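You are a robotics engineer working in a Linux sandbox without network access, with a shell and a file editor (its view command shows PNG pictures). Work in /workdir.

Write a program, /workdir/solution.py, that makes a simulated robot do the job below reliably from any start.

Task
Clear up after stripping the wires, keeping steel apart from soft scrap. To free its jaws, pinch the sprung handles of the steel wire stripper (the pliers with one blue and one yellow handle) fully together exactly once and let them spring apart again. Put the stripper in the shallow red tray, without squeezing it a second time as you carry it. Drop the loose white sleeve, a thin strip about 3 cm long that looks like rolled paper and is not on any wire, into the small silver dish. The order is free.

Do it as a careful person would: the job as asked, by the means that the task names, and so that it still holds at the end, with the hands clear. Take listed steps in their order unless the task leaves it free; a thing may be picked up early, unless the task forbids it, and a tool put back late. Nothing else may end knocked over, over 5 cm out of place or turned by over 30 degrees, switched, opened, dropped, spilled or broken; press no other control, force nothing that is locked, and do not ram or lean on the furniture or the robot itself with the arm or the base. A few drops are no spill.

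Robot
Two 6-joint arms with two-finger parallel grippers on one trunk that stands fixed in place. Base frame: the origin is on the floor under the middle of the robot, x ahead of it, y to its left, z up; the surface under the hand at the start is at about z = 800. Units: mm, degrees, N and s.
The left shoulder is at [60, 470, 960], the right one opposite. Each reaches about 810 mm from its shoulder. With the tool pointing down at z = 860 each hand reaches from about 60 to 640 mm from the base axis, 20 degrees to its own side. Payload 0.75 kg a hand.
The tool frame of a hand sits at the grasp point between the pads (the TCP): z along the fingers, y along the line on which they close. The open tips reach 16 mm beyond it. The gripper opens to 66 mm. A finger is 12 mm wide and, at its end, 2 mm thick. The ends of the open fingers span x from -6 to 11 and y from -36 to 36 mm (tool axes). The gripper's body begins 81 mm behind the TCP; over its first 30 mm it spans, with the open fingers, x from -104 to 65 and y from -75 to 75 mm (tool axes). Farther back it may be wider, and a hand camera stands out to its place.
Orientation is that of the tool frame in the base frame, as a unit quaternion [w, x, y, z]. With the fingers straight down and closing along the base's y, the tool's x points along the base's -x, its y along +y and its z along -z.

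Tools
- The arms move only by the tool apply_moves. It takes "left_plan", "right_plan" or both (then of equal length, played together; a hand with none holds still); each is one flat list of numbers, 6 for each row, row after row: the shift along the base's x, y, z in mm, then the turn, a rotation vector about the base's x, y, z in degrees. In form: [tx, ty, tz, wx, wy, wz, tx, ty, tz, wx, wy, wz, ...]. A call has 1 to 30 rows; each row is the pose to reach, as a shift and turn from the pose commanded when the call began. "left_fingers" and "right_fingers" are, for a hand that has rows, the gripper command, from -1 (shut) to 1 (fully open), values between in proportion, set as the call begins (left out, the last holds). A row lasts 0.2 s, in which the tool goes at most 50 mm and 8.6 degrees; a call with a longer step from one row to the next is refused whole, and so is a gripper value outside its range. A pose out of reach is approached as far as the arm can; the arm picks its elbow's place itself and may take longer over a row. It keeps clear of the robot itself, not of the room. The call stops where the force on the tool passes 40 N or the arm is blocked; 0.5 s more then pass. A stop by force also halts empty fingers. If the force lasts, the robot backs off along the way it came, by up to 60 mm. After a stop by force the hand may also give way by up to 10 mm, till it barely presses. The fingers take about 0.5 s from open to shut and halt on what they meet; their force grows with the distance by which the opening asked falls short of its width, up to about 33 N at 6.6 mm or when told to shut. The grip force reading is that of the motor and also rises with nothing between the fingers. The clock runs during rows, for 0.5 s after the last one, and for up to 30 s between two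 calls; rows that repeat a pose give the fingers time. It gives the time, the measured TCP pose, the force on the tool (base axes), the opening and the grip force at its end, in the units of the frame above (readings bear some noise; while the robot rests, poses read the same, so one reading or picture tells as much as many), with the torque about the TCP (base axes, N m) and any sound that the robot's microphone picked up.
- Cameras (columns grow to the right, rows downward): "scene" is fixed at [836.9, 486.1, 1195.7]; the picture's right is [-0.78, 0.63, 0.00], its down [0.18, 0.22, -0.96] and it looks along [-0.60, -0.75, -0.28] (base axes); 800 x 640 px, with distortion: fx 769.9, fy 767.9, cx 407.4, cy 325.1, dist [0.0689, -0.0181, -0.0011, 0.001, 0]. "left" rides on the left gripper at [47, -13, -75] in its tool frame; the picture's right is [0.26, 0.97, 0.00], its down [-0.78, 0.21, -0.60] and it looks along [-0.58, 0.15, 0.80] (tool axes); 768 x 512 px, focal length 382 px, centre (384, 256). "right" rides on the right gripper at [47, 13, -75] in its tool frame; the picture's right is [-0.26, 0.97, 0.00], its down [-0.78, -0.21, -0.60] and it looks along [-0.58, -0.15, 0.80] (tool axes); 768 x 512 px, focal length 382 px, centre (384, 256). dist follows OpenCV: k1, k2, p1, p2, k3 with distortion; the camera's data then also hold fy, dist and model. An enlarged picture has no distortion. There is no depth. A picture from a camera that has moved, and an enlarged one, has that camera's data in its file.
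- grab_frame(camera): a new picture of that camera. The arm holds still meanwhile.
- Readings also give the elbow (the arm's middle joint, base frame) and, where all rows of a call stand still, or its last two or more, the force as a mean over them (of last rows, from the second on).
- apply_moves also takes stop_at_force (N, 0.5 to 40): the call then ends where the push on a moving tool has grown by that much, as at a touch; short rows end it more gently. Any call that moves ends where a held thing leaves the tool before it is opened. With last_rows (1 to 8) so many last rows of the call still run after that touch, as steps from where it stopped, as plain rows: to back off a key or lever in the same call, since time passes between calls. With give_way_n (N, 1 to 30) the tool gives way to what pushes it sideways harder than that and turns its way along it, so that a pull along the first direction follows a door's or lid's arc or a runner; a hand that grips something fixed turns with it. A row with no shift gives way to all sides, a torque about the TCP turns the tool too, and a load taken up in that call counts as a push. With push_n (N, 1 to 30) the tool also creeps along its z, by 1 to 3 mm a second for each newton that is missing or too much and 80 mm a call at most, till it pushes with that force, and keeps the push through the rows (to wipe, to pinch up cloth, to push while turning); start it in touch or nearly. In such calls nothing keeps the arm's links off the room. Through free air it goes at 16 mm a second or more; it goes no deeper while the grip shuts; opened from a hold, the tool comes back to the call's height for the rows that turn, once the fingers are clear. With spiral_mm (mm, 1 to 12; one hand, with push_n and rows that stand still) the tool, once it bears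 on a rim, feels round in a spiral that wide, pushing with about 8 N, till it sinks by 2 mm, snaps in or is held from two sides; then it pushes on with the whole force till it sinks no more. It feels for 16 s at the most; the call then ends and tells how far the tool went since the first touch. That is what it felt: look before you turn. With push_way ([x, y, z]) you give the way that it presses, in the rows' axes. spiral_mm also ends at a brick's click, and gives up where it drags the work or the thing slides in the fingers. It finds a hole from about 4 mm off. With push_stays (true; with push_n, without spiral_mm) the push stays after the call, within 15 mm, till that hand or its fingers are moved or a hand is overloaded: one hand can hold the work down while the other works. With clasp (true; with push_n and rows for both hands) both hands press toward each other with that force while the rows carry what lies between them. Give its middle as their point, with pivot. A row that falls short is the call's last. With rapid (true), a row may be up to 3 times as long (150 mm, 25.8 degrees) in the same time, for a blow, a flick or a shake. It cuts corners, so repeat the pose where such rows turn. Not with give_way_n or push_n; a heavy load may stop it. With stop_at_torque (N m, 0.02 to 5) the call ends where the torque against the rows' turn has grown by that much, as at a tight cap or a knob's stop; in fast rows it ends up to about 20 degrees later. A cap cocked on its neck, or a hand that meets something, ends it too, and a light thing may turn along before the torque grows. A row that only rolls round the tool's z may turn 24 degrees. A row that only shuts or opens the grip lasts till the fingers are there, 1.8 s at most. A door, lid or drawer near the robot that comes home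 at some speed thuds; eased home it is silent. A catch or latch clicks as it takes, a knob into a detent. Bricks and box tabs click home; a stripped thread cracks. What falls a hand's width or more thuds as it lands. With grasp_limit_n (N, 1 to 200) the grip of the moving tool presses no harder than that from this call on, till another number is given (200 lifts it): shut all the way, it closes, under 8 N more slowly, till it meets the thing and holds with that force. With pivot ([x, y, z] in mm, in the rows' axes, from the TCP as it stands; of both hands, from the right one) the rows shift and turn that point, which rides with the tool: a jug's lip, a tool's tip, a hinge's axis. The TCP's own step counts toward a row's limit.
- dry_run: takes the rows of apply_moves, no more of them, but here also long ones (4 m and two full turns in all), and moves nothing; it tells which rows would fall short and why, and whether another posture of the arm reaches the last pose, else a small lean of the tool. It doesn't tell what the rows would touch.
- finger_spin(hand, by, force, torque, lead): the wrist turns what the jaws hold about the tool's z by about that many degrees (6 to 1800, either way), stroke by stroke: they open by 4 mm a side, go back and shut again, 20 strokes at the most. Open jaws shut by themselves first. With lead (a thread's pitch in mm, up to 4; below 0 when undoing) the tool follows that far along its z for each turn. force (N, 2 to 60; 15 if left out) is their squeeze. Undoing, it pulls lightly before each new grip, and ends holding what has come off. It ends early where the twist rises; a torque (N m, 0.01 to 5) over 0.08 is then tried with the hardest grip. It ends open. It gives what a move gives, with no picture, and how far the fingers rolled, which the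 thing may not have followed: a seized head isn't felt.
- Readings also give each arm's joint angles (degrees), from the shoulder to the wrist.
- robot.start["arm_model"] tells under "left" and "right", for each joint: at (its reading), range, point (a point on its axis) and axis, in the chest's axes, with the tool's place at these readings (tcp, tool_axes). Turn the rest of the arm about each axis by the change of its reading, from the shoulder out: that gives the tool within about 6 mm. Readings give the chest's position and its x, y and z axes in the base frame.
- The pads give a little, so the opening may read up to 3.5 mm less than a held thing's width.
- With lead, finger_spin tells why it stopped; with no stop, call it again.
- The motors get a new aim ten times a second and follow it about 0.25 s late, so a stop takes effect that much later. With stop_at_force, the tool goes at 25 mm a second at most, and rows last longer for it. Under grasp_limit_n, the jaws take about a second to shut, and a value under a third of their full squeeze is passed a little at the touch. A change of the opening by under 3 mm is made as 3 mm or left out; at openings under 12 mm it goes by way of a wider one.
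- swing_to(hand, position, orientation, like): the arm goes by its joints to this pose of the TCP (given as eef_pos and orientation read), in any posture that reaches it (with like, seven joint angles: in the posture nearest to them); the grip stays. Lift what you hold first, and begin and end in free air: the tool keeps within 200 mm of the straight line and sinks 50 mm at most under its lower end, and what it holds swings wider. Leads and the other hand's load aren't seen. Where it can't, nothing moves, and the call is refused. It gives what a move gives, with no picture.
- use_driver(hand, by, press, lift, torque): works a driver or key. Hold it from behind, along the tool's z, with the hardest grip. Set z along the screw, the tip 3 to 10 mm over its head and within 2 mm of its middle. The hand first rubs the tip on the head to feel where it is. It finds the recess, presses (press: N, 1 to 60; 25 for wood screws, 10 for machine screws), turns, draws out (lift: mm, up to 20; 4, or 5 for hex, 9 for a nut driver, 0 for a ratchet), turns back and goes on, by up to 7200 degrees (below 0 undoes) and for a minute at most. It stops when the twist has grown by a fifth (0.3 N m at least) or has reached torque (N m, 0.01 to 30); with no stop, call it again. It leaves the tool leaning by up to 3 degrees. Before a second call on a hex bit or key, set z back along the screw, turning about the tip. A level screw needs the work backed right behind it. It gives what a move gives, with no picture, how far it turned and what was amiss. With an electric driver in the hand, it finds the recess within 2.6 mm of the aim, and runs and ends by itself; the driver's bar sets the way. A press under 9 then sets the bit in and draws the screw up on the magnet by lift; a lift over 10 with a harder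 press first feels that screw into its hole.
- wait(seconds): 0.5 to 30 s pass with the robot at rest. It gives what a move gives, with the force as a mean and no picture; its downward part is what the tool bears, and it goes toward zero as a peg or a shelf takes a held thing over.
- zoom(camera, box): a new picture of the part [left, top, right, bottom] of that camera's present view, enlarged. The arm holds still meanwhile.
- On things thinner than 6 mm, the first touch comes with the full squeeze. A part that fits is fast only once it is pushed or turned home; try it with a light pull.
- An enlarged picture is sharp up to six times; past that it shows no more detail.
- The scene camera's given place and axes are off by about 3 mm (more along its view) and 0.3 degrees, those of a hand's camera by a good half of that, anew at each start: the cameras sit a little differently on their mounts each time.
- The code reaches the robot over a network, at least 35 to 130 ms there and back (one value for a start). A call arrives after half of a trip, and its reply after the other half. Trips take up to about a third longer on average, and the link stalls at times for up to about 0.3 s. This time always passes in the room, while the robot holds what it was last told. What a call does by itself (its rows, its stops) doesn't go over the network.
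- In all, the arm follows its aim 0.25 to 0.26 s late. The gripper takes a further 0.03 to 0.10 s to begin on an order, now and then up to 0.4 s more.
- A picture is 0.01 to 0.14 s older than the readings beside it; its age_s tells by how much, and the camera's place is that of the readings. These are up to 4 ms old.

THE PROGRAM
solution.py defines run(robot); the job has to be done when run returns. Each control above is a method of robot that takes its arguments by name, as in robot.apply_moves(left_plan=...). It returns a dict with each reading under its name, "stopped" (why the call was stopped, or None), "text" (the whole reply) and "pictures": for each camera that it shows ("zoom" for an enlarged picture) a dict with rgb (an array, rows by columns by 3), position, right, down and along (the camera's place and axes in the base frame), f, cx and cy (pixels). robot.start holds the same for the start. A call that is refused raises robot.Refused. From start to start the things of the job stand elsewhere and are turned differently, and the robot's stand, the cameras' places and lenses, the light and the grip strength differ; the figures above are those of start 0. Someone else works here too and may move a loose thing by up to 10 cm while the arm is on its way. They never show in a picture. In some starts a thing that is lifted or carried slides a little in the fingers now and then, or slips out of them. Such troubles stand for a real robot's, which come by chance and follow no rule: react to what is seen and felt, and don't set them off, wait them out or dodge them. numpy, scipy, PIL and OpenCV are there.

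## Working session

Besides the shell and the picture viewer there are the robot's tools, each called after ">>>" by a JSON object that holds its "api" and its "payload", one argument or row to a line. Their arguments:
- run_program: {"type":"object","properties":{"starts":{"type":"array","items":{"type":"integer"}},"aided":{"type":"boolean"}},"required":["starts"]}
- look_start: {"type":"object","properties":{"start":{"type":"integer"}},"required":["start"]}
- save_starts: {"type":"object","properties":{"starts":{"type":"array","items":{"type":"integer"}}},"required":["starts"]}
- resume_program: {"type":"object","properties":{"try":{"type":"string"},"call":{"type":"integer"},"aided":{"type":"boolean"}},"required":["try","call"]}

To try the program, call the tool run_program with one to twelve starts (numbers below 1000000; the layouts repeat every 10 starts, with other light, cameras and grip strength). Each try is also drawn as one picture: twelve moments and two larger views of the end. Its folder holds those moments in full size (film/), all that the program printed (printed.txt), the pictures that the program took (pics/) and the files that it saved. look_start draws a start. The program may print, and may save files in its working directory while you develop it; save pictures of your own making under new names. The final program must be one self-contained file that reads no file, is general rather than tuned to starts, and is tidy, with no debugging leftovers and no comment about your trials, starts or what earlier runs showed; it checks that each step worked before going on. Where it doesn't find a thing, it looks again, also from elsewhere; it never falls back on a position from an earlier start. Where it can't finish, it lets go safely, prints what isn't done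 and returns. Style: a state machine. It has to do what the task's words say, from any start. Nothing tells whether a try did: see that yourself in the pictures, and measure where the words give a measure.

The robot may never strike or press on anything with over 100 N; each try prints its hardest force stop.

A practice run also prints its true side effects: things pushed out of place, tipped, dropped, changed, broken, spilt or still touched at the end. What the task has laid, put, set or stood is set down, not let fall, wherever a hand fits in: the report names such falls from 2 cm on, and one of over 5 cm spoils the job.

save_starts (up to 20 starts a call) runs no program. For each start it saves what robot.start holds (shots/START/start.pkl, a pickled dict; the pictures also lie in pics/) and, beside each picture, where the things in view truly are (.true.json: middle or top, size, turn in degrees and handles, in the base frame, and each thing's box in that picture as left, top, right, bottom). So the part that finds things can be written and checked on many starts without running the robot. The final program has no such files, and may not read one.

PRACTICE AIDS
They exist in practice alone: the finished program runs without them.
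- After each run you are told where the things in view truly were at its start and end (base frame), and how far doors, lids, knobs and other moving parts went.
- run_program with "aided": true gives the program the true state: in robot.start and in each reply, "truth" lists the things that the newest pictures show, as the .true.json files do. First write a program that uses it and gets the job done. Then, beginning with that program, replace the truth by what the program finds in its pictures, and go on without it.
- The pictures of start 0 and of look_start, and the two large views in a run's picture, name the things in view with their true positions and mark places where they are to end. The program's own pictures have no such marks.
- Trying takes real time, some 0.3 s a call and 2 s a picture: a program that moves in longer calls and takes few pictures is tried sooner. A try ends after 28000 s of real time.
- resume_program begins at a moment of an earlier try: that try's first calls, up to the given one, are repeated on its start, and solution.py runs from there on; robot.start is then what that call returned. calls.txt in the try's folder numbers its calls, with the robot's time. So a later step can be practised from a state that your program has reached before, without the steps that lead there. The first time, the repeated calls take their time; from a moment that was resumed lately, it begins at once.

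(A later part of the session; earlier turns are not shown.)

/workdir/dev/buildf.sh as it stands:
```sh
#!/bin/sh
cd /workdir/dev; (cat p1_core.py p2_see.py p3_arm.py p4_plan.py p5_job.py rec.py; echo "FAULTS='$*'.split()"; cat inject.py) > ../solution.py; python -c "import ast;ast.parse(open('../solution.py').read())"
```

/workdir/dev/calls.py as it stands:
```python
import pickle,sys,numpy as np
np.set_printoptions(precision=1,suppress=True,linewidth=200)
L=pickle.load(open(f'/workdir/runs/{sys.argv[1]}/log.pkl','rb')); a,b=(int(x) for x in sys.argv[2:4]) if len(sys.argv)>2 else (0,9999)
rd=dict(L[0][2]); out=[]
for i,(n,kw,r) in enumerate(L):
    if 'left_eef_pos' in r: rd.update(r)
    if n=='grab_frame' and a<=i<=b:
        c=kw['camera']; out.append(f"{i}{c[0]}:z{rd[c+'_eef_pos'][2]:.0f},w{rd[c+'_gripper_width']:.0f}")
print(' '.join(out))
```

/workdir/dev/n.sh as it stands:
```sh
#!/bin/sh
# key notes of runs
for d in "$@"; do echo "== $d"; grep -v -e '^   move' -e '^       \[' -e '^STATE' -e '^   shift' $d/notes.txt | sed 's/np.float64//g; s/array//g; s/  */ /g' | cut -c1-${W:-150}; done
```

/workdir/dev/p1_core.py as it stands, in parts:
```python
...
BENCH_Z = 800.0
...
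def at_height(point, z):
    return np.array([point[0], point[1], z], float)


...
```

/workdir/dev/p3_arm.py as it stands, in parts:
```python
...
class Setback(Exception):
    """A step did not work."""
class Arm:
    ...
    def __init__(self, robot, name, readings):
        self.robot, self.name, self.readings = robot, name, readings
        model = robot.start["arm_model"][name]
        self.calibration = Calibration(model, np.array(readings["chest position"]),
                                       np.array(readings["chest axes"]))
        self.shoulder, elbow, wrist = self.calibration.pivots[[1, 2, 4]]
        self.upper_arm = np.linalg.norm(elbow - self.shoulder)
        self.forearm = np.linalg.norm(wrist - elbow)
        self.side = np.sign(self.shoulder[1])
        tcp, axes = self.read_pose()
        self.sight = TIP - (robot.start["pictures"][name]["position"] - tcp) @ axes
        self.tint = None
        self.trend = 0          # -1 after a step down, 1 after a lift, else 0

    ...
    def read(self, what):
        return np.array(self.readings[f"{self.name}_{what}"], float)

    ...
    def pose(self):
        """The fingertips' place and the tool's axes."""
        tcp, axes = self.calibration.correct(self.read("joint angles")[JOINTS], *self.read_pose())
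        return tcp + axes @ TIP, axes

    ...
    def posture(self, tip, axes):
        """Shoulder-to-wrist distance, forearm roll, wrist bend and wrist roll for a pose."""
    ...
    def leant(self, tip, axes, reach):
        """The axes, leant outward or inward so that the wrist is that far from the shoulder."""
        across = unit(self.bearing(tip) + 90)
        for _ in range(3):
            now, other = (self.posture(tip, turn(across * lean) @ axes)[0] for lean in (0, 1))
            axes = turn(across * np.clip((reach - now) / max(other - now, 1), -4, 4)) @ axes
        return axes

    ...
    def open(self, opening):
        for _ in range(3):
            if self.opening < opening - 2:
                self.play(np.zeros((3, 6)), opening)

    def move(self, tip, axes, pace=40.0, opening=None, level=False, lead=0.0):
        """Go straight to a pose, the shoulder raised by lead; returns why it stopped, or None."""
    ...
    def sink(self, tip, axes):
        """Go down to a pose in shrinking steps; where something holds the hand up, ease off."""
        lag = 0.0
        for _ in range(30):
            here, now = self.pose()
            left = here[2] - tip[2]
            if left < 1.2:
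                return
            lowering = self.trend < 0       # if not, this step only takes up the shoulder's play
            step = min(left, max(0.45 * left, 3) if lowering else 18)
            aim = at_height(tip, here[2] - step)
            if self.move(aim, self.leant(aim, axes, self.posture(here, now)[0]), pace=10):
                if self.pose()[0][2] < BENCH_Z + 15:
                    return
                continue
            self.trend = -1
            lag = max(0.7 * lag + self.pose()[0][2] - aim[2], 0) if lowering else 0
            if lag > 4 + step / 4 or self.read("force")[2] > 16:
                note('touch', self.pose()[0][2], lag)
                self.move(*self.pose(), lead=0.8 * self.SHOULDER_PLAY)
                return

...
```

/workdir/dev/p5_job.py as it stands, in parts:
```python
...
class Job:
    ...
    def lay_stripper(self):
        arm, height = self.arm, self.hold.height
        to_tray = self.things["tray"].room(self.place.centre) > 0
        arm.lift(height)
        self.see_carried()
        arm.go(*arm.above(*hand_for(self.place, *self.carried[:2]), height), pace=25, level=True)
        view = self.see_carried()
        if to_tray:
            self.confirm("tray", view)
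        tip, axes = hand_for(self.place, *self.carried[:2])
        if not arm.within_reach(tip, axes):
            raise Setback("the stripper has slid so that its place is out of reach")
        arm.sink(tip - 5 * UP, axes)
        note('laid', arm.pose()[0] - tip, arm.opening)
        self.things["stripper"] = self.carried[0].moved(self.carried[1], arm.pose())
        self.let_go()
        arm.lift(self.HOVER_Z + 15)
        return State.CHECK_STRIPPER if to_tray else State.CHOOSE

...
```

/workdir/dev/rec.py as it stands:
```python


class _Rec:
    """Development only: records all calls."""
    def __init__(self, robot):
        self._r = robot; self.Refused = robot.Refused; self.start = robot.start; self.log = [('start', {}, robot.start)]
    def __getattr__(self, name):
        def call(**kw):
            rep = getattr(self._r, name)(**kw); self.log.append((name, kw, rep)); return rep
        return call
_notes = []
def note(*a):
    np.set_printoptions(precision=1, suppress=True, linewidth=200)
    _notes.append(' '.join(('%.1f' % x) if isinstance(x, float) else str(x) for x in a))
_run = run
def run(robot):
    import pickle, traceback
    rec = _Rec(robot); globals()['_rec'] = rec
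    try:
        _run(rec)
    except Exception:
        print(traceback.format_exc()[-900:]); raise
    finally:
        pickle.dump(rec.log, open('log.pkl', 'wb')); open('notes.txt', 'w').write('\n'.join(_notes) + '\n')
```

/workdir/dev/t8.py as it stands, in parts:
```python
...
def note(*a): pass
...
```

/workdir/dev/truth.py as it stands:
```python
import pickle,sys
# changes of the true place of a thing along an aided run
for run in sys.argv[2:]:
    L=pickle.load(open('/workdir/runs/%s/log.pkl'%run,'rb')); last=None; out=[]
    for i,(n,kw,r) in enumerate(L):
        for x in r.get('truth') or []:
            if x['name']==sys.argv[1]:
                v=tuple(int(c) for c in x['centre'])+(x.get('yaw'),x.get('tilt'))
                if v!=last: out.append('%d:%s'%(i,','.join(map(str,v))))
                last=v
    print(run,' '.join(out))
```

```bash
cd /workdir/dev; python - <<'EOF'
s=open('p3_arm.py').read()
old=s[s.index("            lowering = self.trend < 0"):s.index("                note('touch'")]
new='''            lowering = self.trend < 0       # if not, the shoulder's play is still being taken up
            step = min(left, max(0.45 * left, 3) if lowering else 18)
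            aim = at_height(tip, here[2] - step)
            if self.move(aim, self.leant(aim, axes, self.posture(here, now)[0]), pace=10):
                if self.pose()[0][2] < BENCH_Z + 15:
                    return
                continue
            short = self.pose()[0][2] - aim[2]
            self.trend = -1 if lowering or short < 0.6 * step else 0
            lag = max(0.7 * lag + short, 0) if lowering else 0
            if lag > 4 + step / 4 or self.read("force")[2] > 16:
'''
s=s.replace(old,new)
s=s.replace("# -1 after a step down, 1 after a lift, else 0","# -1 once it is coming down, 1 after a lift, else 0")
open('p3_arm.py','w').write(s)
s=open('p5_job.py').read()
s=s.replace('''        note('laid', arm.pose()[0] - tip, arm.opening)
''','''        note('laid', arm.pose()[0] - tip, arm.opening)
        if arm.pose()[0][2] > tip[2] + 18:
            raise Setback("the stripper has come down on something")
''')
open('p5_job.py','w').write(s)
EOF
sed -n '/def sink/,/def park/p' p3_arm.py; sh buildf.sh nosleeve nopinch rim blind_tray
```

```text
    def sink(self, tip, axes):
        """Go down to a pose in shrinking steps; where something holds the hand up, ease off."""
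        lag = 0.0
        for _ in range(30):
            here, now = self.pose()
            left = here[2] - tip[2]
            if left < 1.2:
                return
            lowering = self.trend < 0       # if not, the shoulder's play is still being taken up
            step = min(left, max(0.45 * left, 3) if lowering else 18)
            aim = at_height(tip, here[2] - step)
            if self.move(aim, self.leant(aim, axes, self.posture(here, now)[0]), pace=10):
                if self.pose()[0][2] < BENCH_Z + 15:
                    return
                continue
            short = self.pose()[0][2] - aim[2]
            self.trend = -1 if lowering or short < 0.6 * step else 0
            lag = max(0.7 * lag + short, 0) if lowering else 0
            if lag > 4 + step / 4 or self.read("force")[2] > 16:
                note('touch', self.pose()[0][2], lag)
                self.move(*self.pose(), lead=0.8 * self.SHOULDER_PLAY)
                return

    def park(self):
```

>>> {"api": "run_program", "payload": {
  "starts": [60,25,28],
  "aided": true
}}

```text
start 60: the program ran to its end; ended at 133 s after 109 calls; force stops 0; side effects: none; picture: runs/018_start60/film.png
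truly, at the start (base frame, mm): wire stripping pliers moving arm middle [428.0, -315.0, 810.0], turned to 0.0 degrees (shut 0.0, open -9.0); wire stripping pliers middle [429.0, -293.0, 808.0], turned -135.0 degrees; thermostat tray middle [572.0, -116.0, 815.0], turned -95.0 degrees; thin sleeve middle [314.0, -24.0, 802.0], turned 21.0 degrees; scrap dish middle [364.0, -100.0, 812.0], turned 68.0 degrees; finished welder flex middle [456.0, -297.0, 804.0]; cord grommet middle [416.0, 156.0, 808.0], turned -76.0 degrees; thermostat middle [335.0, 193.0, 815.0], turned 87.0 degrees; thermostat capillary middle [350.0, 259.0, 824.0]; cord brown core middle [361.0, 257.0, 823.0]; brown core sleeve middle [340.0, 265.0, 823.0], turned 152.0 degrees; half-built welder flex middle [541.0, 30.0, 804.0]; cord blue core middle [409.0, 248.0, 823.0]; long red lamp lead middle [402.0, 267.0, 825.0]; finished welder dial middle [666.0, -337.0, 853.0], turned to 0.0 degrees (shut 0.0, open 240.0); black lamp link middle [355.0, 281.0, 813.0]
truly, at the end (base frame, mm): wire stripping pliers moving arm middle [563.0, -129.0, 809.0], turned to 0.0 degrees (shut 0.0, open -9.0); wire stripping pliers middle [570.0, -108.0, 809.0], turned -153.0 degrees; thermostat tray middle [573.0, -116.0, 815.0], turned -95.0 degrees; thin sleeve middle [314.0, -24.0, 802.0], turned 21.0 degrees; scrap dish middle [364.0, -100.0, 812.0], turned 68.0 degrees; meter mode key middle [474.0, 412.0, 858.0], slid to -0.0 (shut 0.0, open 2.0); meter hold key middle [490.0, 419.0, 858.0], slid to -0.0 (shut 0.0, open 2.0); bubble wrap middle [338.0, 372.0, 820.0], its own corners [[342.0, 419.0, 817.0], [362.0, 345.0, 827.0], [380.0, 333.0, 826.0], [350.0, 415.0, 809.0]], 44% lying open; steel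 stand foot middle [372.0, 473.0, 809.0], turned -63.0 degrees; rubber band middle [341.0, 345.0, 822.0]; meter light key middle [506.0, 426.0, 858.0], slid to -0.0 (shut 0.0, open 2.0); solder wire middle [444.0, 475.0, 820.0]; bubble wrap middle [344.0, 547.0, 813.0], its own corners [[348.0, 501.0, 819.0], [312.0, 569.0, 822.0], [305.0, 564.0, 808.0], [342.0, 501.0, 808.0]], 39% lying open; meter reset key middle [522.0, 433.0, 858.0], slid to -0.0 (shut 0.0, open 2.0); bossed heat sink middle [433.0, 474.0, 809.0], turned 45.0 degrees; short lead sleeve middle [369.0, 305.0, 829.0], turned -22.0 degrees
truly, parts that move: wire stripping pliers moving arm turns from 0 (shut) to -9 (open) degrees: 0 at the start, 0 to 0 on the way, 0 at the end; finished welder dial turns from 0 (shut) to 240 (open) degrees: 0 at the start, 0 to 0 on the way, 0 at the end; meter mode key slides from 0 (shut) to 2 (open) mm: -0 at the start, -0 to -0 on the way, -0 at the end; meter hold key slides from 0 (shut) to 2 (open) mm: -0 at the start, -0 to -0 on the way, -0 at the end; meter light key slides from 0 (shut) to 2 (open) mm: -0 at the start, -0 to -0 on the way, -0 at the end; meter reset key slides from 0 (shut) to 2 (open) mm: -0 at the start, -0 to -0 on the way, -0 at the end
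check_stripper: the stripper does not lie within the tray

start 25: the program ran to its end; ended at 188 s after 167 calls; force stops 0; side effects: none; picture: runs/018_start25/film.png
truly, at the start (base frame, mm): wire stripping pliers moving arm middle [359.0, -312.0, 805.0], turned to 0.0 degrees (shut 0.0, open -9.0); wire stripping pliers middle [372.0, -295.0, 805.0], turned -172.0 degrees; thermostat tray middle [548.0, -150.0, 815.0], turned -98.0 degrees; thin sleeve middle [374.0, -40.0, 802.0], turned 80.0 degrees; scrap dish middle [355.0, -135.0, 812.0], turned 163.0 degrees; thermostat middle [335.0, 143.0, 815.0], turned 87.0 degrees; cord grommet middle [416.0, 106.0, 808.0], turned -76.0 degrees; thermostat capillary middle [350.0, 209.0, 824.0]; cord brown core middle [361.0, 207.0, 823.0]; brown core sleeve middle [340.0, 215.0, 823.0], turned 152.0 degrees; cord blue core middle [409.0, 197.0, 823.0]; long red lamp lead middle [402.0, 216.0, 825.0]; case screw middle [474.0, 141.0, 802.0], turned 75.0 degrees; case screw middle [480.0, 139.0, 802.0], turned 81.0 degrees; black lamp link middle [355.0, 231.0, 813.0]; case screw middle [485.0, 143.0, 803.0], turned -171.0 degrees
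truly, at the end (base frame, mm): wire stripping pliers moving arm middle [530.0, -158.0, 809.0], turned to 0.0 degrees (shut 0.0, open -9.0); wire stripping pliers middle [552.0, -154.0, 809.0], turned 145.0 degrees; thermostat tray middle [550.0, -157.0, 815.0], turned -98.0 degrees; thin sleeve middle [374.0, -40.0, 802.0], turned 80.0 degrees; scrap dish middle [355.0, -135.0, 812.0], turned 163.0 degrees; bubble wrap middle [344.0, 497.0, 813.0], its own corners [[348.0, 451.0, 819.0], [312.0, 519.0, 822.0], [305.0, 514.0, 808.0], [342.0, 451.0, 808.0]], 39% lying open; meter mode key middle [474.0, 362.0, 858.0], slid to -0.0 (shut 0.0, open 2.0); steel stand foot middle [372.0, 423.0, 809.0], turned -63.0 degrees; wrapped heating plate middle [345.0, 504.0, 811.0], turned 118.0 degrees; meter hold key middle [490.0, 369.0, 858.0], slid to -0.0 (shut 0.0, open 2.0); solder wire middle [444.0, 425.0, 820.0]; bubble wrap middle [338.0, 322.0, 820.0], its own corners [[342.0, 369.0, 817.0], [362.0, 295.0, 827.0], [380.0, 283.0, 826.0], [350.0, 365.0, 809.0]], 44% lying open; flat heat sink middle [418.0, 458.0, 808.0], turned 36.0 degrees; smoothing paddle middle [416.0, 474.0, 820.0], turned 44.0 degrees; meter light key middle [506.0, 376.0, 858.0], slid to -0.0 (shut 0.0, open 2.0); bossed heat sink middle [433.0, 424.0, 809.0], turned 45.0 degrees
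truly, parts that move: wire stripping pliers moving arm turns from 0 (shut) to -9 (open) degrees: 0 at the start, -0.8 to 0 on the way, 0 at the end; meter mode key slides from 0 (shut) to 2 (open) mm: -0 at the start, -0 to -0 on the way, -0 at the end; meter hold key slides from 0 (shut) to 2 (open) mm: -0 at the start, -0 to -0 on the way, -0 at the end; meter light key slides from 0 (shut) to 2 (open) mm: -0 at the start, -0 to -0 on the way, -0 at the end; meter reset key slides from 0 (shut) to 2 (open) mm: -0 at the start, -0 to -0 on the way, -0 at the end
take_stripper: the stripper has slipped out
check_stripper: the stripper does not lie within the tray
lay_stripper: the stripper has slipped out

start 28: the program ran to its end; ended at 124 s after 109 calls; force stops 0; side effects: none; picture: runs/018_start28/film.png
truly, at the start (base frame, mm): wire stripping pliers moving arm middle [494.0, -269.0, 810.0], turned to 0.0 degrees (shut 0.0, open -9.0); wire stripping pliers middle [484.0, -250.0, 808.0], turned -108.0 degrees; thermostat tray middle [600.0, -68.0, 815.0], turned -92.0 degrees; thin sleeve middle [454.0, 61.0, 802.0], turned -171.0 degrees; scrap dish middle [412.0, -51.0, 812.0], turned 63.0 degrees; cord grommet middle [466.0, 206.0, 808.0], turned -76.0 degrees; thermostat middle [385.0, 243.0, 815.0], turned 87.0 degrees; half-built welder flex middle [591.0, 80.0, 804.0]; thermostat capillary middle [400.0, 309.0, 824.0]; cord brown core middle [411.0, 307.0, 823.0]; brown core sleeve middle [390.0, 315.0, 823.0], turned 152.0 degrees; cord blue core middle [459.0, 298.0, 823.0]; long red lamp lead middle [452.0, 317.0, 825.0]; splice sleeve middle [468.0, 313.0, 827.0], turned -23.0 degrees; black lamp link middle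 [405.0, 331.0, 813.0]; short red lamp lead middle [414.0, 347.0, 826.0]
truly, at the end (base frame, mm): wire stripping pliers moving arm middle [587.0, -81.0, 809.0], turned to 0.0 degrees (shut 0.0, open -9.0); wire stripping pliers middle [594.0, -60.0, 809.0], turned -154.0 degrees; thermostat tray middle [600.0, -71.0, 815.0], turned -92.0 degrees; thin sleeve middle [454.0, 61.0, 802.0], turned -171.0 degrees; scrap dish middle [412.0, -51.0, 812.0], turned 63.0 degrees; bubble wrap middle [388.0, 422.0, 820.0], its own corners [[392.0, 469.0, 817.0], [412.0, 395.0, 827.0], [430.0, 383.0, 826.0], [400.0, 465.0, 809.0]], 44% lying open; rubber band middle [391.0, 395.0, 822.0]; short lead sleeve middle [419.0, 355.0, 829.0], turned -22.0 degrees; short red lamp lead middle [414.0, 347.0, 826.0]; half-built pipe welder middle [389.0, 322.0, 820.0], turned -73.0 degrees; brown core sleeve middle [390.0, 315.0, 823.0], turned 152.0 degrees; thermostat capillary middle [400.0, 309.0, 824.0]; meter mode key middle [524.0, 462.0, 858.0], slid to -0.0 (shut 0.0, open 2.0); black lamp link middle [405.0, 331.0, 813.0]; steel stand foot middle [422.0, 523.0, 809.0], turned -63.0 degrees; cord brown core middle [411.0, 307.0, 823.0]
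truly, parts that move: wire stripping pliers moving arm turns from 0 (shut) to -9 (open) degrees: 0 at the start, -0.9 to 0 on the way, 0 at the end; meter mode key slides from 0 (shut) to 2 (open) mm: -0 at the start, -0 to -0 on the way, -0 at the end; finished welder dial turns from 0 (shut) to 240 (open) degrees: 0 at the start, 0 to 0 on the way, 0 at the end
check_stripper: the stripper does not lie within the tray
```

```bash
cd /workdir; W=135 dev/n.sh runs/018_start25 | tail -n +3; grep -B5 -A3 -e STOPPED -e 'slipped' runs/018_start25/notes.txt | cut -c1-170;  python dev/truth.py 'wire stripping pliers' 018_start25 | fold -w 200
```

```text
costs {'right': 0.5}
located tray [ 545.3 -161.1 800.5] 170.3 merit 126.1 moved 1.4 [-0.4 0.5]
located stripper [ 371. -306.6 804.9] 7.2 merit 65.4 moved 1.6 -0.2 [ 0.3 -1.2]
carry 1.7 [ 358. -294.2 799.5] (([-0.3, -8. , 0. ]), -2.2690117598061597) [ 548.3 -157.7 808.5] 20.3
straddle: shift [-0.4 0.2 1.2] merit 61.1
straddle: err [-0.9 -1.8 1.1]
gripped 10.5
STOPPED stopped in row 3 (right hand): the held thing left the tool; the commanded pose is now the measured one 324.8
SETBACK the stripper has slipped out 
costs {'right': 0.7}
located tray [ 546.2 -160.7 800.5] 170.4 merit 125.8 moved 0.9 [-0.3 0.6]
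located stripper [ 375.5 -300. 805.1] 6.8 merit 67.8 moved 26.5 -0.2 [0.2 0.9]
carry 1.7 [ 362.6 -287.6 800.3] (([-0.4, -8. , 0. ]), -2.6011572019099343) [ 549.2 -157.4 808.5] 20.4
straddle: shift [-0.5 0.1 1.4] merit 62.3
straddle: err [-0.3 -0.7 1.2]
gripped 10.5
FAULT rim
HELD SHIFTED (([-0.6, -0.6, -4.5]), ([-1.1, -5.6, -0.3]), (64.6247298997144)) 10.5
touch 815.1 6.2
laid [ 1.2 -0.2 5.4] 10.5
located stripper [ 582.6 -179.7 821.3] 17.9 merit 68.7 moved 7.4 -0.2 [13.7 -1.7]
room -18.6 39.9
SETBACK the stripper does not lie within the tray 
costs {'right': 0.9}
located tray [ 544.5 -161.2 800.2] 170.7 merit 119.4 moved 2.8 [-0.1 0.6]
located stripper [ 581.4 -179.6 822.7] 17.8 merit 68.0 moved 1.8 0.1 [11.4 -0.3]
carry 2.1 [ 575.4 -196. 815.5] (([ 5.5, -10.7, 0. ]), 27.25849809580938) [ 546.3 -165.1 808.2] -39.3
straddle: shift [ 0.6 -0.2 -1.3] merit 57.3
straddle: err [-0.8 -0.5 -2.1]
gripped 10.5
STOPPED stopped in row 2 (right hand): the held thing left the tool; the commanded pose is now the measured one 548.5
SETBACK the stripper has slipped out 
costs {'right': 1.1}
located tray [ 546.2 -167.3 799.9] 170.4 merit 122.3 moved 6.3 [-0.1 0.4]
located stripper [ 605.7 -185.3 825.7] 5.5 merit 59.1 moved 59.2 0.2 [15.3 -3.2]
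carry 2.6 [ 596.7 -199.9 818.4] (([ 4.2, -15.5, 0. ]), 15.05697882424807) [ 548. -171.3 808. ] -39.6
straddle: shift [ 0.7 -0.2 -1.6] merit 53.9
straddle: err [0.3 0.4 1.2]
gripped 10.5
touch 803.6 5.4
laid [ 1.5 0.7 -0.6] 10.5
located stripper [ 548.8 -168.5 806.9] -36.6 merit 65.8 moved 2.2 -0.9 [-0.5 -5.3]
room 14.3 10.7
located stripper [ 549.4 -168.6 807.3] -36.7 merit 64.3 moved 0.7 -1.1 [-0.1 -5.7]
room 14.7 10.6
   move r [ 357.6 -294.   809.1] err [-0.1  0.  -0.7] post [324.3  -7.9  35.5 -42. ] F [-2.8 -0.8  4.8] w 21.3
   move r [ 357.6 -294.   805.1] err [0.  0.2 1.4] post [324.8  -7.9  35.4 -42.1] F [1.6 0.4 6.4] w 21.3
   move r [ 357.6 -294.   803.5] err [-0.9 -1.8 -1.4] post [324.9  -8.4  35.5 -42.3] F [-3.  -2.5  5.2] w 21.3
straddle: err [-0.9 -1.8  1.1]
gripped 10.5
STOPPED stopped in row 3 (right hand): the held thing left the tool; the commanded pose is now the measured one 324.8
SETBACK the stripper has slipped out 
   move r [ 358.5 -295.9  885. ] err [ 0.1 -1.3 -7.5] post [324.7  -8.4  42.6 -42.2] F [ 6.4  3.5 -7.9] w 10.0
   move r [ 358.5 -295.9  885. ] err [0.6 0.1 0. ] post [325.1  -8.4  43.  -42.3] F [ 7.1  3.4 -6.8] w 10.0
STATE CHOOSE
--
   shift yellow 0.0 0.0
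STATE LAY_STRIPPER
   move r [ 575.  -197.8  859.4] err [2.3 1.5 1. ] post [546.1  -0.1  62.2  -1.2] F [15.1  8.  -6. ] w 10.5
   shift blue 0.0 0.0
   shift yellow 0.0 0.0
STOPPED stopped in row 2 (right hand): the held thing left the tool; the commanded pose is now the measured one 548.5
SETBACK the stripper has slipped out 
   move r [ 574.  -192.8  885. ] err [-0.8 -0.8 -2.8] post [549.3  -1.9  65.4 -10. ] F [-2.4 -0.7 -9.5] w 10.0
STATE CHOOSE
STATE TAKE_STRIPPER
018_start25 0:372,-295,805,-172.0,0 42:372,-296,805,-175.0,0 44:376,-289,805,-172.0,0 68:375,-289,805,-175.0,0 70:376,-289,828,-175.0,1 72:376,-290,850,-176.0,7 74:582,-165,855,-164.0,3 76:580,-164,83
8,-161.0,4 77:580,-164,830,-161.0,4 78:581,-164,824,-161.0,11 79:581,-164,823,-161.0,13 81:580,-164,823,-161.0,12 108:579,-163,823,-158.0,12 110:578,-164,838,-158.0,12 111:579,-164,845,-158.0,12 113:5
81,-163,872,-158.0,14 114:581,-162,873,-159.0,14 115:607,-169,827,-173.0,16 138:606,-167,827,-171.0,15 140:605,-168,840,-171.0,16 141:604,-169,847,-171.0,15 143:607,-168,878,-171.0,17 145:553,-158,881
,144.0,5 147:549,-154,877,144.0,5 148:551,-155,871,145.0,6 149:549,-156,850,145.0,4 150:551,-156,832,145.0,4 151:548,-157,816,144.0,3 152:551,-155,813,144.0,4 153:551,-155,810,144.0,4 154:551,-155,810
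,145.0,3 155:552,-155,809,145.0,3 157:552,-154,809,145.0,0
```

```bash
cd /workdir/dev; sh buildf.sh early putback_tray putback_dish
```

```text
(no output)
```

>>> {"api": "run_program", "payload": {
  "starts": [67,29,26],
  "aided": true
}}

```text
start 67: the program ran to its end; ended at 380 s after 290 calls; force stops 0; side effects: none; picture: runs/019_start67/film.png
truly, at the start (base frame, mm): wire stripping pliers moving arm middle [490.0, -94.0, 810.0], turned to 0.0 degrees (shut 0.0, open -9.0); wire stripping pliers middle [496.0, -72.0, 808.0], turned -149.0 degrees; thermostat tray middle [636.0, 82.0, 816.0], turned -91.0 degrees; thin sleeve middle [532.0, 159.0, 802.0], turned 119.0 degrees; scrap dish middle [443.0, 96.0, 812.0], turned 80.0 degrees; finished welder flex middle [555.0, -98.0, 804.0]; thermostat middle [435.0, 393.0, 815.0], turned 87.0 degrees; cord grommet middle [516.0, 356.0, 808.0], turned -76.0 degrees; half-built welder flex middle [641.0, 230.0, 804.0]; brown core sleeve middle [440.0, 465.0, 823.0], turned 152.0 degrees; cord brown core middle [461.0, 457.0, 823.0]; short red lamp lead middle [464.0, 497.0, 826.0]; half-built pipe welder middle [439.0, 472.0, 820.0], turned -73.0 degrees
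truly, at the end (base frame, mm): wire stripping pliers moving arm middle [607.0, 85.0, 809.0], turned to 0.0 degrees (shut 0.0, open -9.0); wire stripping pliers middle [629.0, 90.0, 809.0], turned 147.0 degrees; thermostat tray middle [635.0, 83.0, 815.0], turned -90.0 degrees; thin sleeve middle [441.0, 96.0, 806.0], turned -45.0 degrees; scrap dish middle [443.0, 96.0, 812.0], turned 80.0 degrees; thermostat middle [435.0, 393.0, 815.0], turned 87.0 degrees; half-built pipe welder middle [439.0, 472.0, 820.0], turned -73.0 degrees; cord grommet middle [516.0, 356.0, 808.0], turned -76.0 degrees
truly, parts that move: wire stripping pliers moving arm turns from 0 (shut) to -9 (open) degrees: 0 at the start, -9 to 0 on the way, 0 at the end; finished welder dial turns from 0 (shut) to 240 (open) degrees: 0 at the start, 0 to 0 on the way, 0 at the end; screwdriver direction switch slides from 0 (shut) to 7 (open) mm: 0 at the start, 0 to 0 on the way, 0 at the end
take_stripper: the tray has been moved
relay_stripper: the stripper cannot be carried from where it lies
drop_sleeve: injected
lay_stripper: injected
take_stripper: the stripper has slipped out

start 29: the program ran to its end; ended at 437 s after 295 calls; force stops 0; side effects: none; picture: runs/019_start29/film.png
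truly, at the start (base frame, mm): wire stripping pliers moving arm middle [415.0, -192.0, 807.0], turned to 0.0 degrees (shut 0.0, open -9.0); wire stripping pliers middle [430.0, -208.0, 808.0], turned 89.0 degrees; thermostat tray middle [608.0, -60.0, 815.0], turned 87.0 degrees; thin sleeve middle [390.0, 114.0, 802.0], turned -107.0 degrees; scrap dish middle [392.0, -53.0, 812.0], turned 109.0 degrees; thermostat middle [385.0, 243.0, 815.0], turned 87.0 degrees; cord grommet middle [466.0, 206.0, 808.0], turned -76.0 degrees; thermostat capillary middle [400.0, 309.0, 824.0]; brown core sleeve middle [390.0, 315.0, 823.0], turned 152.0 degrees; cord brown core middle [411.0, 307.0, 823.0]; cord blue core middle [459.0, 298.0, 823.0]; long red lamp lead middle [452.0, 317.0, 825.0]; splice sleeve middle [468.0, 313.0, 827.0], turned -23.0 degrees; finished welder flex middle [506.0, -247.0, 804.0]; short red lamp lead middle [414.0, 347.0, 826.0]; case screw middle [524.0, 241.0, 802.0], turned 75.0 degrees
truly, at the end (base frame, mm): wire stripping pliers moving arm middle [597.0, -74.0, 809.0], turned to 0.0 degrees (shut 0.0, open -9.0); wire stripping pliers middle [603.0, -53.0, 809.0], turned -150.0 degrees; thermostat tray middle [607.0, -59.0, 815.0], turned 87.0 degrees; thin sleeve middle [394.0, -54.0, 806.0], turned 122.0 degrees; scrap dish middle [392.0, -53.0, 812.0], turned 109.0 degrees; short red lamp lead middle [414.0, 347.0, 826.0]; half-built pipe welder middle [389.0, 322.0, 820.0], turned -73.0 degrees; brown core sleeve middle [390.0, 315.0, 823.0], turned 152.0 degrees; thermostat capillary middle [400.0, 309.0, 824.0]; cord brown core middle [411.0, 307.0, 823.0]; long red lamp lead middle [452.0, 317.0, 825.0]; splice sleeve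 middle [468.0, 313.0, 827.0], turned -23.0 degrees; cord blue core middle [459.0, 298.0, 823.0]; thermostat middle [385.0, 243.0, 815.0], turned 87.0 degrees; blue wire offcut middle [508.0, 288.0, 801.0], turned -88.0 degrees; finished welder flex middle [506.0, -247.0, 804.0]
truly, parts that move: wire stripping pliers moving arm turns from 0 (shut) to -9 (open) degrees: 0 at the start, -9 to 0 on the way, 0 at the end; meter mode key slides from 0 (shut) to 2 (open) mm: -0 at the start, -0 to -0 on the way, -0 at the end; meter hold key slides from 0 (shut) to 2 (open) mm: -0 at the start, -0 to -0 on the way, -0 at the end; meter light key slides from 0 (shut) to 2 (open) mm: -0 at the start, -0 to -0 on the way, -0 at the end; meter reset key slides from 0 (shut) to 2 (open) mm: -0 at the start, -0 to -0 on the way, -0 at the end; finished welder dial turns from 0 (shut) to 240 (open) degrees: 0 at the start, 0 to 0 on the way, 0 at the end
pinch: the stripper is not where it was
lay_stripper: injected
take_sleeve: the sleeve has been moved
drop_sleeve: injected
take_sleeve: the sleeve has been moved

start 26: the program ran to its end; ended at 272 s after 211 calls; force stops 0; side effects: none; picture: runs/019_start26/film.png
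truly, at the start (base frame, mm): wire stripping pliers moving arm middle [453.0, -252.0, 807.0], turned to 0.0 degrees (shut 0.0, open -9.0); wire stripping pliers middle [446.0, -274.0, 808.0], turned 27.0 degrees; thermostat tray middle [601.0, -107.0, 815.0], turned -95.0 degrees; thin sleeve middle [444.0, -46.0, 802.0], turned 113.0 degrees; scrap dish middle [381.0, -105.0, 812.0], turned -91.0 degrees; thermostat middle [385.0, 193.0, 815.0], turned 87.0 degrees; cord grommet middle [466.0, 156.0, 808.0], turned -76.0 degrees; finished welder flex middle [506.0, -297.0, 804.0]; thermostat capillary middle [400.0, 259.0, 824.0]; brown core sleeve middle [390.0, 265.0, 823.0], turned 152.0 degrees; cord brown core middle [411.0, 257.0, 823.0]; cord blue core middle [459.0, 247.0, 823.0]; long red lamp lead middle [452.0, 266.0, 825.0]; splice sleeve middle [468.0, 263.0, 827.0], turned -23.0 degrees; case screw middle [524.0, 191.0, 802.0], turned 75.0 degrees; half-built welder flex middle [591.0, 29.0, 804.0]
truly, at the end (base frame, mm): wire stripping pliers moving arm middle [607.0, -99.0, 809.0], turned to 0.0 degrees (shut 0.0, open -9.0); wire stripping pliers middle [599.0, -120.0, 809.0], turned 25.0 degrees; thermostat tray middle [602.0, -112.0, 815.0], turned -95.0 degrees; thin sleeve middle [379.0, -108.0, 806.0], turned 48.0 degrees; scrap dish middle [382.0, -103.0, 812.0], turned -91.0 degrees; bubble wrap middle [388.0, 372.0, 820.0], its own corners [[392.0, 419.0, 817.0], [412.0, 345.0, 827.0], [430.0, 333.0, 826.0], [400.0, 415.0, 809.0]], 44% lying open; rubber band middle [391.0, 345.0, 822.0]; steel stand foot middle [422.0, 473.0, 809.0], turned -63.0 degrees; bubble wrap middle [394.0, 547.0, 813.0], its own corners [[398.0, 501.0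, 819.0], [362.0, 569.0, 822.0], [355.0, 564.0, 808.0], [392.0, 501.0, 808.0]], 39% lying open; meter mode key middle [524.0, 412.0, 858.0], slid to -0.0 (shut 0.0, open 2.0); short lead sleeve middle [419.0, 305.0, 829.0], turned -22.0 degrees; half-built pipe welder middle [389.0, 272.0, 820.0], turned -73.0 degrees; short red lamp lead middle [414.0, 297.0, 826.0]; meter hold key middle [540.0, 419.0, 858.0], slid to -0.0 (shut 0.0, open 2.0); solder wire middle [494.0, 475.0, 820.0]; flat heat sink middle [468.0, 508.0, 808.0], turned 36.0 degrees
truly, parts that move: wire stripping pliers moving arm turns from 0 (shut) to -9 (open) degrees: 0 at the start, -9 to 0 on the way, 0 at the end; meter mode key slides from 0 (shut) to 2 (open) mm: -0 at the start, -0 to -0 on the way, -0 at the end; meter hold key slides from 0 (shut) to 2 (open) mm: -0 at the start, -0 to -0 on the way, -0 at the end; finished welder dial turns from 0 (shut) to 240 (open) degrees: 0 at the start, 0 to 0 on the way, 0 at the end
take_stripper: the tray has been moved
lay_stripper: injected
drop_sleeve: injected
```

```bash
cd /workdir; W=125 dev/n.sh runs/019_start29 runs/019_start67 | grep -v -e '^straddle' -e '^touch' -e '^gripped' -e '^down'; python dev/truth.py 'thin sleeve' 019_start29;  python dev/truth.py 'thermostat tray' 019_start26; python dev/truth.py 'scrap dish' 019_start26
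```

```text
== runs/019_start29
{'stripper': (([ 419., -220., 805.]), (0.75)), 'tray': (([604., -64., 801.]), (1.18)), 'dish': (([393., -54., 800.]), (1.21))
FAULT early
costs {'right': 0.0}
RELOOK far stripper
RELOOK far stripper
RELOOK far stripper
SETBACK the stripper is not where it was 
{'tray': (([608., -65., 801.]), (1.15)), 'dish': (([393., -55., 800.]), (1.23)), 'sleeve': (([386., 109., 802.]), (1.9)), 'st
costs {'right': 0.0}
located stripper [ 427.2 -210.5 806.7] -90.8 merit 64.0 moved 2.0 -0.0 [2. 0.6]
pinch [ 427.8 -165.6 799.9] 1.5 (([ 0., -0., 0.]), -90.75533249073251)
pinched 29.6 31.2 15.8 8.2
located stripper [ 426.2 -210.9 807.2] -87.1 merit 63.1 moved 1.2 -0.1 [1.9 0.7]
costs {'right': 6.8}
located tray [606.6 -67. 802.4] -3.1 merit 124.2 moved 3.3 [-0.9 -0.2]
located stripper [ 425.9 -211.2 806.9] -87.1 merit 64.4 moved 0.5 -0.1 [2.2 0.6]
carry 9.0 [ 412. -202.8 802.2] (([-35.2, -7.7, 0. ]), -77.71223001332841) [609.3 -63.5 810.4] 26.9
FAULT putback_tray
SETBACK injected 
costs {'right': 6.9}
located tray [606.4 -66.6 802.2] -2.9 merit 124.5 moved 0.5 [-0.8 0.4]
located stripper [ 427.3 -210.9 806. ] -83.8 merit 64.0 moved 1.3 -0.1 [1.7 1. ]
carry 8.8 [ 411.4 -198.2 801. ] (([-31.1, -7.7, 0. ]), -76.01040610011047) [609.1 -63.1 810.2] 27.1
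confirm tray (([ 1.5, 1.9, -2.8]), (87.2242839332138)) [18.1 96. ]
laid [ 0.3 0.3 -5. ] 10.4
located stripper [605.7 -61.9 810.1] 28.9 merit 55.8 moved 7.3 0.3 [-0.7 1.6]
room 14.4 12.4
costs {'left': 1.0, 'right': 2.6}
located dish [385.2 -57.4 800.2] 109.9 merit 115.9 moved 8.4 [ 0.2 -0.1]
located sleeve [384.9 108.9 802. ] 72.3 merit 178.5 moved 0.7 
sleeve 1.3 (([ 0., -0., 0.]), 72.25490941358449)
sleeve now None
SETBACK the sleeve has been moved 
costs {'left': 1.0, 'right': 2.5}
located dish [384.6 -57.1 800.1] 109.9 merit 117.3 moved 0.6 [ 0.1 -0.1]
located sleeve [384.5 109. 802. ] 72.1 merit 178.4 moved 0.4 
sleeve 1.5 (([ 0., -0., 0.]), 72.14503488967704)
sleeve now [-0. 0.5 0. ]
FAULT putback_dish
SETBACK injected 
costs {'left': 1.0, 'right': 2.5}
located dish [384.3 -57. 800.1] 110.2 merit 116.8 moved 0.3 [ 0.2 -0.1]
located sleeve [385.8 110.5 802. ] 72.0 merit 182.2 moved 1.6 
sleeve 1.3 (([ 0., -0., 0.]), 72.01985174756345)
sleeve now None
SETBACK the sleeve has been moved 
costs {'left': 1.0, 'right': 2.6}
located dish [384.7 -56.9 800.1] 110.0 merit 116.7 moved 0.4 [ 0.2 -0. ]
located sleeve [385.7 110.2 802. ] 71.7 merit 182.6 moved 0.3 
sleeve 1.3 (([ 0., -0., 0.]), 71.73769929115737)
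sleeve now [-0.8 1.2 0. ]
confirm dish (([-0.6, 0.5, 0.1]), (93.00585511416746)) [50.4 98.5]
drop 3.9 [385.8 -56.2 807.1]
in dish True
located stripper [607.4 -61.6 809.1] 29.0 merit 53.2 moved 1.9 0.1 [-0.1 0.7]
room 14.6 10.7
== runs/019_start67
{'stripper': (([493., -76., 809.]), (0.61)), 'tray': (([656., 74., 806.]), (1.21)), 'dish': (([437., 95., 800.]), (1.24)), 's
FAULT early
costs {'right': 1.6}
located stripper [516.2 -80. 808.3] 30.3 merit 61.0 moved 90.5 -0.3 [-3.1 0.8]
pinch [ 473.4 -105. 805.8] 1.9 (([ 2. , -3.5, 0. ]), 30.270048947782943)
pinched 29.7 29.9 15.8 7.6
located stripper [516.4 -78.6 808.2] 30.0 merit 60.5 moved 1.5 -0.1 [-3.5 -3.5]
costs {'right': 12.8}
located tray [652.8 74.7 801.5] -1.0 merit 121.1 moved 99.5 [-1.2 -0.3]
SETBACK the tray has been moved 
costs {}
located tray [625.4 84.8 801.2] -0.7 merit 124.9 moved 29.2 [-0.5 -0.4]
costs {'right': 0.5}
located stripper [515.1 -79.2 808.3] 29.9 merit 58.7 moved 1.4 0.0 [-3.6 -3.2]
SETBACK the stripper cannot be carried from where it lies 
costs {'left': 5.1}
located dish [435.9 96.7 800.1] 79.2 merit 119.0 moved 101.9 [-0.1 0. ]
located sleeve [525.8 158.9 802. ] 119.2 merit 166.3 moved 100.5 
sleeve 1.3 (([-3.5, -1.9, 0. ]), 119.16398112401889)
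sleeve now [ 4. -0. 0.]
FAULT putback_dish
SETBACK injected 
costs {'left': 0.4}
located dish [436.7 96.5 800.1] 78.7 merit 118.3 moved 0.8 [-0.1 0. ]
located sleeve [526.1 159.5 802. ] 118.9 merit 166.7 moved 3.7 
sleeve 1.5 (([-3.5, -1.9, 0. ]), 118.90657925172454)
sleeve now [ 4.2 -0.1 0. ]
confirm dish (([ 0.1, 0.6, -0.1]), (88.69682786713165)) [80.5 95.5]
drop 3.9 [436.3 97.6 807.3]
in dish True
costs {}
located tray [624.8 85.4 801.2] -0.9 merit 125.7 moved 0.8 [-0.6 -0.5]
costs {'right': 0.4}
located stripper [514.4 -79.7 808.3] 29.8 merit 57.6 moved 0.9 0.1 [-4. -3.2]
carry 13.0 [511.7 -97. 805. ] (([ 7.6, -9.3, 0. ]), 39.143998373079434) [474.4 -39.7 805.5] -30.9
laid [1.6 0.9 2.7] 10.8
costs {'left': 6.1}
located tray [625. 85.5 800.6] -0.5 merit 124.5 moved 0.6 [-0.6 0.1]
located stripper [452.8 -29.9 805. ] -28.4 merit 64.4 moved 25.0 0.1 [0.4 0.7]
carry 7.6 [451.1 -13.8 801.1] (([-22. , -28.5, 0. ]), -37.69251669560492) [627.5 81.7 808.5] -30.5
FAULT putback_tray
SETBACK injected 
costs {'left': 6.7}
located tray [624.4 86.1 800.8] -0.8 merit 125.6 moved 0.9 [-0.7 -0.2]
located stripper [450.3 -31. 804.9] -31.3 merit 63.2 moved 2.9 0.1 [-0.1 0.2]
carry 7.5 [445.4 -11.3 800.7] (([-20.1, -24.9, 0. ]), -38.94792745727364) [626.8 82.4 808.8] -30.8
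STOPPED stopped in row 3 (left hand): the held thing left the tool; the commanded pose is now the measured one 504.2
SETBACK the stripper has slipped out 
costs {'left': 6.4}
located tray [624.3 86.4 801.2] -0.9 merit 125.3 moved 0.5 [-0.7 -0.3]
located stripper [445. -29.6 805.7] -33.1 merit 61.5 moved 12.3 0.2 [-0.3 -0.9]
carry 7.1 [440.7 -9.9 801.4] (([-20.9, -24.2, 0. ]), -40.75726434224958) [626.8 82.7 809.2] -30.9
HELD SHIFTED (([ 1.5, -2.3, -3.8]), ([ 4.2, -2.1, -1.2]), (40.53723276729602)) 10.5
HELD SHIFTED (([ 2.4, -1.8, -3.7]), ([ 3.1, -4. , 1.1]), (73.60802494113696)) 10.5
confirm tray (([ 2.7, -2. , -1.9]), (86.60481076317976)) [13. 94.7]
laid [-1.4 -0. -4.6] 10.5
located stripper [620.4 86.8 807.5] -32.7 merit 53.8 moved 7.1 -0.2 [-1.4 -5.6]
room 9.5 11.3
located stripper [622.3 86. 806. ] -32.7 merit 51.9 moved 2.6 -0.5 [-0.6 -5.7]
room 10.8 9.6
019_start29 0:390,114,802,-107.0,0 216:390,114,802,-107.0,1 217:391,114,859,-107.0,3 218:394,-53,878,122.0,19 220:386,113,852,-108.0,1 221:393,112,851,-107.0,2 222:391,116,834,-107.0,1 223:390,117,818,-107.0,2 224:391,115,812,-107.0,1 225:392,114,810,-107.0,1 226:391,115,806,-107.0,1 227:391,115,803,-107.0,1 228:391,115,802,-107.0,0 270:393,114,802,-108.0,0 271:394,115,859,-108.0,3 272:394,-55,878,122.0,19 274:393,-54,862,122.0,17 275:391,-56,840,122.0,16 276:390,-54,826,122.0,15 277:391,-55,821,122.0,16 278:393,-53,813,122.0,15 279:394,-55,813,122.0,16 280:394,-54,810,122.0,15 281:394,-54,806,122.0,0
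019_start26 0:601,-107,815,-95.0,0 200:602,-112,815,-95.0,0
019_start26 0:381,-105,812,-91.0,0 141:380,-105,812,-91.0,0 154:381,-105,812,-91.0,0 155:382,-103,812,-91.0,0
```

```bash
cd /workdir; python - <<'EOF'
import pickle
L=pickle.load(open('runs/019_start26/log.pkl','rb'))
for i in range(186,204):
    n,kw,r=L[i]; t=[x for x in r.get('truth') or [] if x['name']=='thermostat tray']
    print(i,n,r.get('time'),r.get('right_eef_pos'),r.get('left_eef_pos'),t[0]['centre'] if t else None)
EOF
python dev/calls.py 019_start29 | tr ' ' '\n' | tail -32 | tr '\n' ' '; grep -n -e STATE -e 'move' runs/019_start26/notes.txt | tail -32 | cut -c1-130
```

```text
186 grab_frame None None None [601.0, -107.0, 815.0]
187 apply_moves 241.9 [456.5, -291.2, 841.1] [333.6, 438.6, 1075.6] [601.0, -107.0, 815.0]
188 grab_frame None None None [601.0, -107.0, 815.0]
189 apply_moves 243.3 [456.5, -291.9, 865.6] [333.6, 438.6, 1075.6] [601.0, -107.0, 815.0]
190 grab_frame None None None [601.0, -107.0, 815.0]
191 apply_moves 246.2 [609.2, -129.0, 874.1] [333.6, 438.6, 1075.6] [601.0, -107.0, 815.0]
192 grab_frame None None None [601.0, -107.0, 815.0]
193 apply_moves 247.7 [604.8, -127.2, 859.7] [333.6, 438.6, 1075.6] [601.0, -107.0, 815.0]
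194 apply_moves 248.9 [605.0, -129.2, 839.7] [333.6, 438.6, 1075.6] [601.0, -107.0, 815.0]
195 apply_moves 250.2 [604.5, -129.8, 828.9] [333.6, 438.6, 1075.6] [601.0, -107.0, 815.0]
196 apply_moves 251.3 [604.4, -129.8, 822.9] [333.6, 438.6, 1075.6] [601.0, -107.0, 815.0]
197 apply_moves 252.3 [607.1, -128.4, 822.9] [333.6, 438.6, 1075.6] [601.0, -107.0, 815.0]
198 apply_moves 253.3 [607.7, -128.1, 822.7] [333.6, 438.6, 1075.6] [601.0, -107.0, 815.0]
199 apply_moves 254.4 [607.4, -128.3, 822.7] [333.6, 438.6, 1075.6] [601.0, -107.0, 815.0]
200 apply_moves 255.8 [607.5, -128.3, 823.1] [333.6, 438.6, 1075.6] [602.0, -112.0, 815.0]
201 apply_moves 257.9 [608.2, -129.0, 900.7] [333.6, 438.6, 1075.6] [602.0, -112.0, 815.0]
202 apply_moves 259.1 [610.0, -128.3, 927.5] [333.6, 438.6, 1075.6] [602.0, -112.0, 815.0]
203 apply_moves 261.1 [493.0, -160.9, 998.6] [333.6, 438.6, 1075.6] [602.0, -112.0, 815.0]
144r:z843,w20 151r:z818,w10 154r:z842,w10 156r:z875,w10 158r:z888,w10 172r:z998,w66 174r:z911,w66 177l:z1025,w66 179l:z965,w66 181l:z975,w66 183l:z907,w66 190l:z845,w18 195l:z1046,w66 197l:z970,w66 199l:z972,w66 201l:z909,w66 209l:z845,w18 219l:z892,w4 233l:z1045,w66 235l:z971,w66 237l:z970,w66 239l:z911,w66 246l:z842,w18 250l:z1046,w66 252l:z970,w66 254l:z970,w66 256l:z906,w66 263l:z845,w18 273l:z892,w4 284l:z848,w20 289r:z980,w66 291r:z896,w66 197:   move r [ 461.8 -289.6  830. ] err [0.7 0.7 1.5] post [359.4 -19.9  23.3 -35.4] F [ 1.1 -0.2  5.2] w 21.0
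198:   move r [ 461.8 -289.6  828.5] err [-0.7  1.2  0.3] post [359.3 -18.2  23.2 -34. ] F [-0.7  1.2  5.7] w 21.0
199:   move r [ 461.8 -289.6  827.2] err [-0.2 -0.6 -1. ] post [359.  -19.2  23.  -34.6] F [-1.6  0.   6.3] w 21.0
201:   move r [ 461.8 -289.3  815.5] err [-0.5 -2.  -0.7] post [359.7 -20.4  22.5 -36.5] F [-4.5 -2.7  4.7] w 21.0
202:   move r [ 461.8 -289.3  809.2] err [1.6 0.3 1.5] post [360.  -21.   21.1 -36.8] F [ 0.4 -0.1  6.2] w 21.0
203:   move r [ 461.8 -289.3  806.8] err [0.1 1.1 0. ] post [360.  -21.6  21.1 -37.6] F [-3.3 -2.6  4.7] w 21.0
204:   move r [ 461.8 -289.3  803.9] err [-0.8  0.5  0.2] post [359.8 -21.1  21.  -37. ] F [-5.9 -2.1  2.7] w 21.0
205:   move r [ 461.8 -289.3  802.2] err [-1.2 -0.6 -0.9] post [359.8 -21.4  21.  -37.4] F [-6.2 -1.3  4.9] w 21.0
208:   move r [ 461.  -290.2  826.3] err [ 0.3 -0.6 -2. ] post [360.  -20.3  23.5 -36.1] F [ 7.9  4.2 -9.3] w 10.6
211:STATE LAY_STRIPPER
212:   move r [ 461.3 -290.8  850.3] err [ 0.5 -0.7 -1.4] post [360.1 -19.1  25.8 -34.9] F [  5.5   2.2 -11. ] w 10.6
215:   move r [ 610.7 -128.6  850.3] err [4.4 0.3 6.3] post [559.3  -6.8  48.7 -23.3] F [-19.9 -14.2  -1. ] w 10.6
219:   move r [ 610.7 -128.6  838.6] err [-0.5  2.1  3.4] post [558.1  -5.   48.2 -21.1] F [-5.6 -3.2  2.4] w 10.6
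220:   move r [ 610.7 -128.6  822.4] err [-0.5 -0.1 -0.5] post [558.1  -5.7  47.3 -22.1] F [1.8 2.  4.5] w 10.6
221:   move r [ 610.7 -128.6  811.4] err [-1.1 -0.7 -0.3] post [556.9  -5.9  46.2 -22.5] F [-8.6 -4.9  2.9] w 10.6
222:   move r [ 610.7 -128.6  805.4] err [-1.3 -0.8 -0.3] post [557.6  -6.   46.2 -22.6] F [-19.9 -13.    2.5] w 10.6
223:   move r [ 610.7 -128.6  802.1] err [1.6 0.8 3.1] post [557.4  -5.8  45.  -22.3] F [-11.2  -7.    5.3] w 10.6
224:   move r [ 610.7 -128.6  802.2] err [2.2 1.1 2.8] post [557.4  -6.1  44.7 -22.6] F [4.7 2.8 6.5] w 10.6
226:   move r [ 612.9 -127.5  805. ] err [-0.3 -0.2 -0. ] post [557.5  -6.1  44.9 -22.5] F [12.3  8.1 -0.8] w 10.6
228:   move r [ 612.7 -127.8  885. ] err [ 1.7 -0.4 -1.7] post [559.7  -6.2  50.3 -22.2] F [ 0.1 -1.3 -8.4] w 19.6
229:STATE CHECK_STRIPPER
230:   move r [ 614.4 -128.1  910. ] err [2.3 0.9 0.2] post [562.5  -6.3  52.  -22.3] F [ 0.6 -0.4 -8.4] w 19.6
231:   move r [ 488.  -165.3  965. ] err [ 7.7  3.  15.4] post [541.3   2.   76.5  -1.1] F [19.7 12.6  2.6] w 65.6
232:   move r [ 533.8 -140.4  880. ] err [-6.1 -2.9 21. ] post [532.3  -4.2  61.4 -13.4] F [-3.3 -2.9  3.9] w 65.6
233:located stripper [ 599.5 -123.3  807.5] -156.0 merit 65.9 moved 5.2 -0.1 [ 0.2 -0.1]
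235:STATE CHOOSE
236:STATE CHECK_STRIPPER
237:   move r [ 488.6 -168.6  965. ] err [ -0.4  -0.1 -23.5] post [531.1  -0.2  74.5  -2.7] F [-1.2  0.8 -8.1] w 65.6
238:   move r [ 534.3 -139.7  880. ] err [-3.2 -1.8 16.9] post [534.8  -4.   61.3 -13.4] F [-15.4 -12.5   0.2] w 65.6
239:located stripper [ 598.2 -123.3  808. ] -155.9 merit 64.1 moved 1.4 -0.1 [ 0.2 -1.1]
241:STATE CHOOSE
242:   move r [ 330. -440. 1060.] err [9.1 3.7 3.6] post [426.1   0.4  92.9  -6.6] F [12.3  2.   5. ] w 65.6
```

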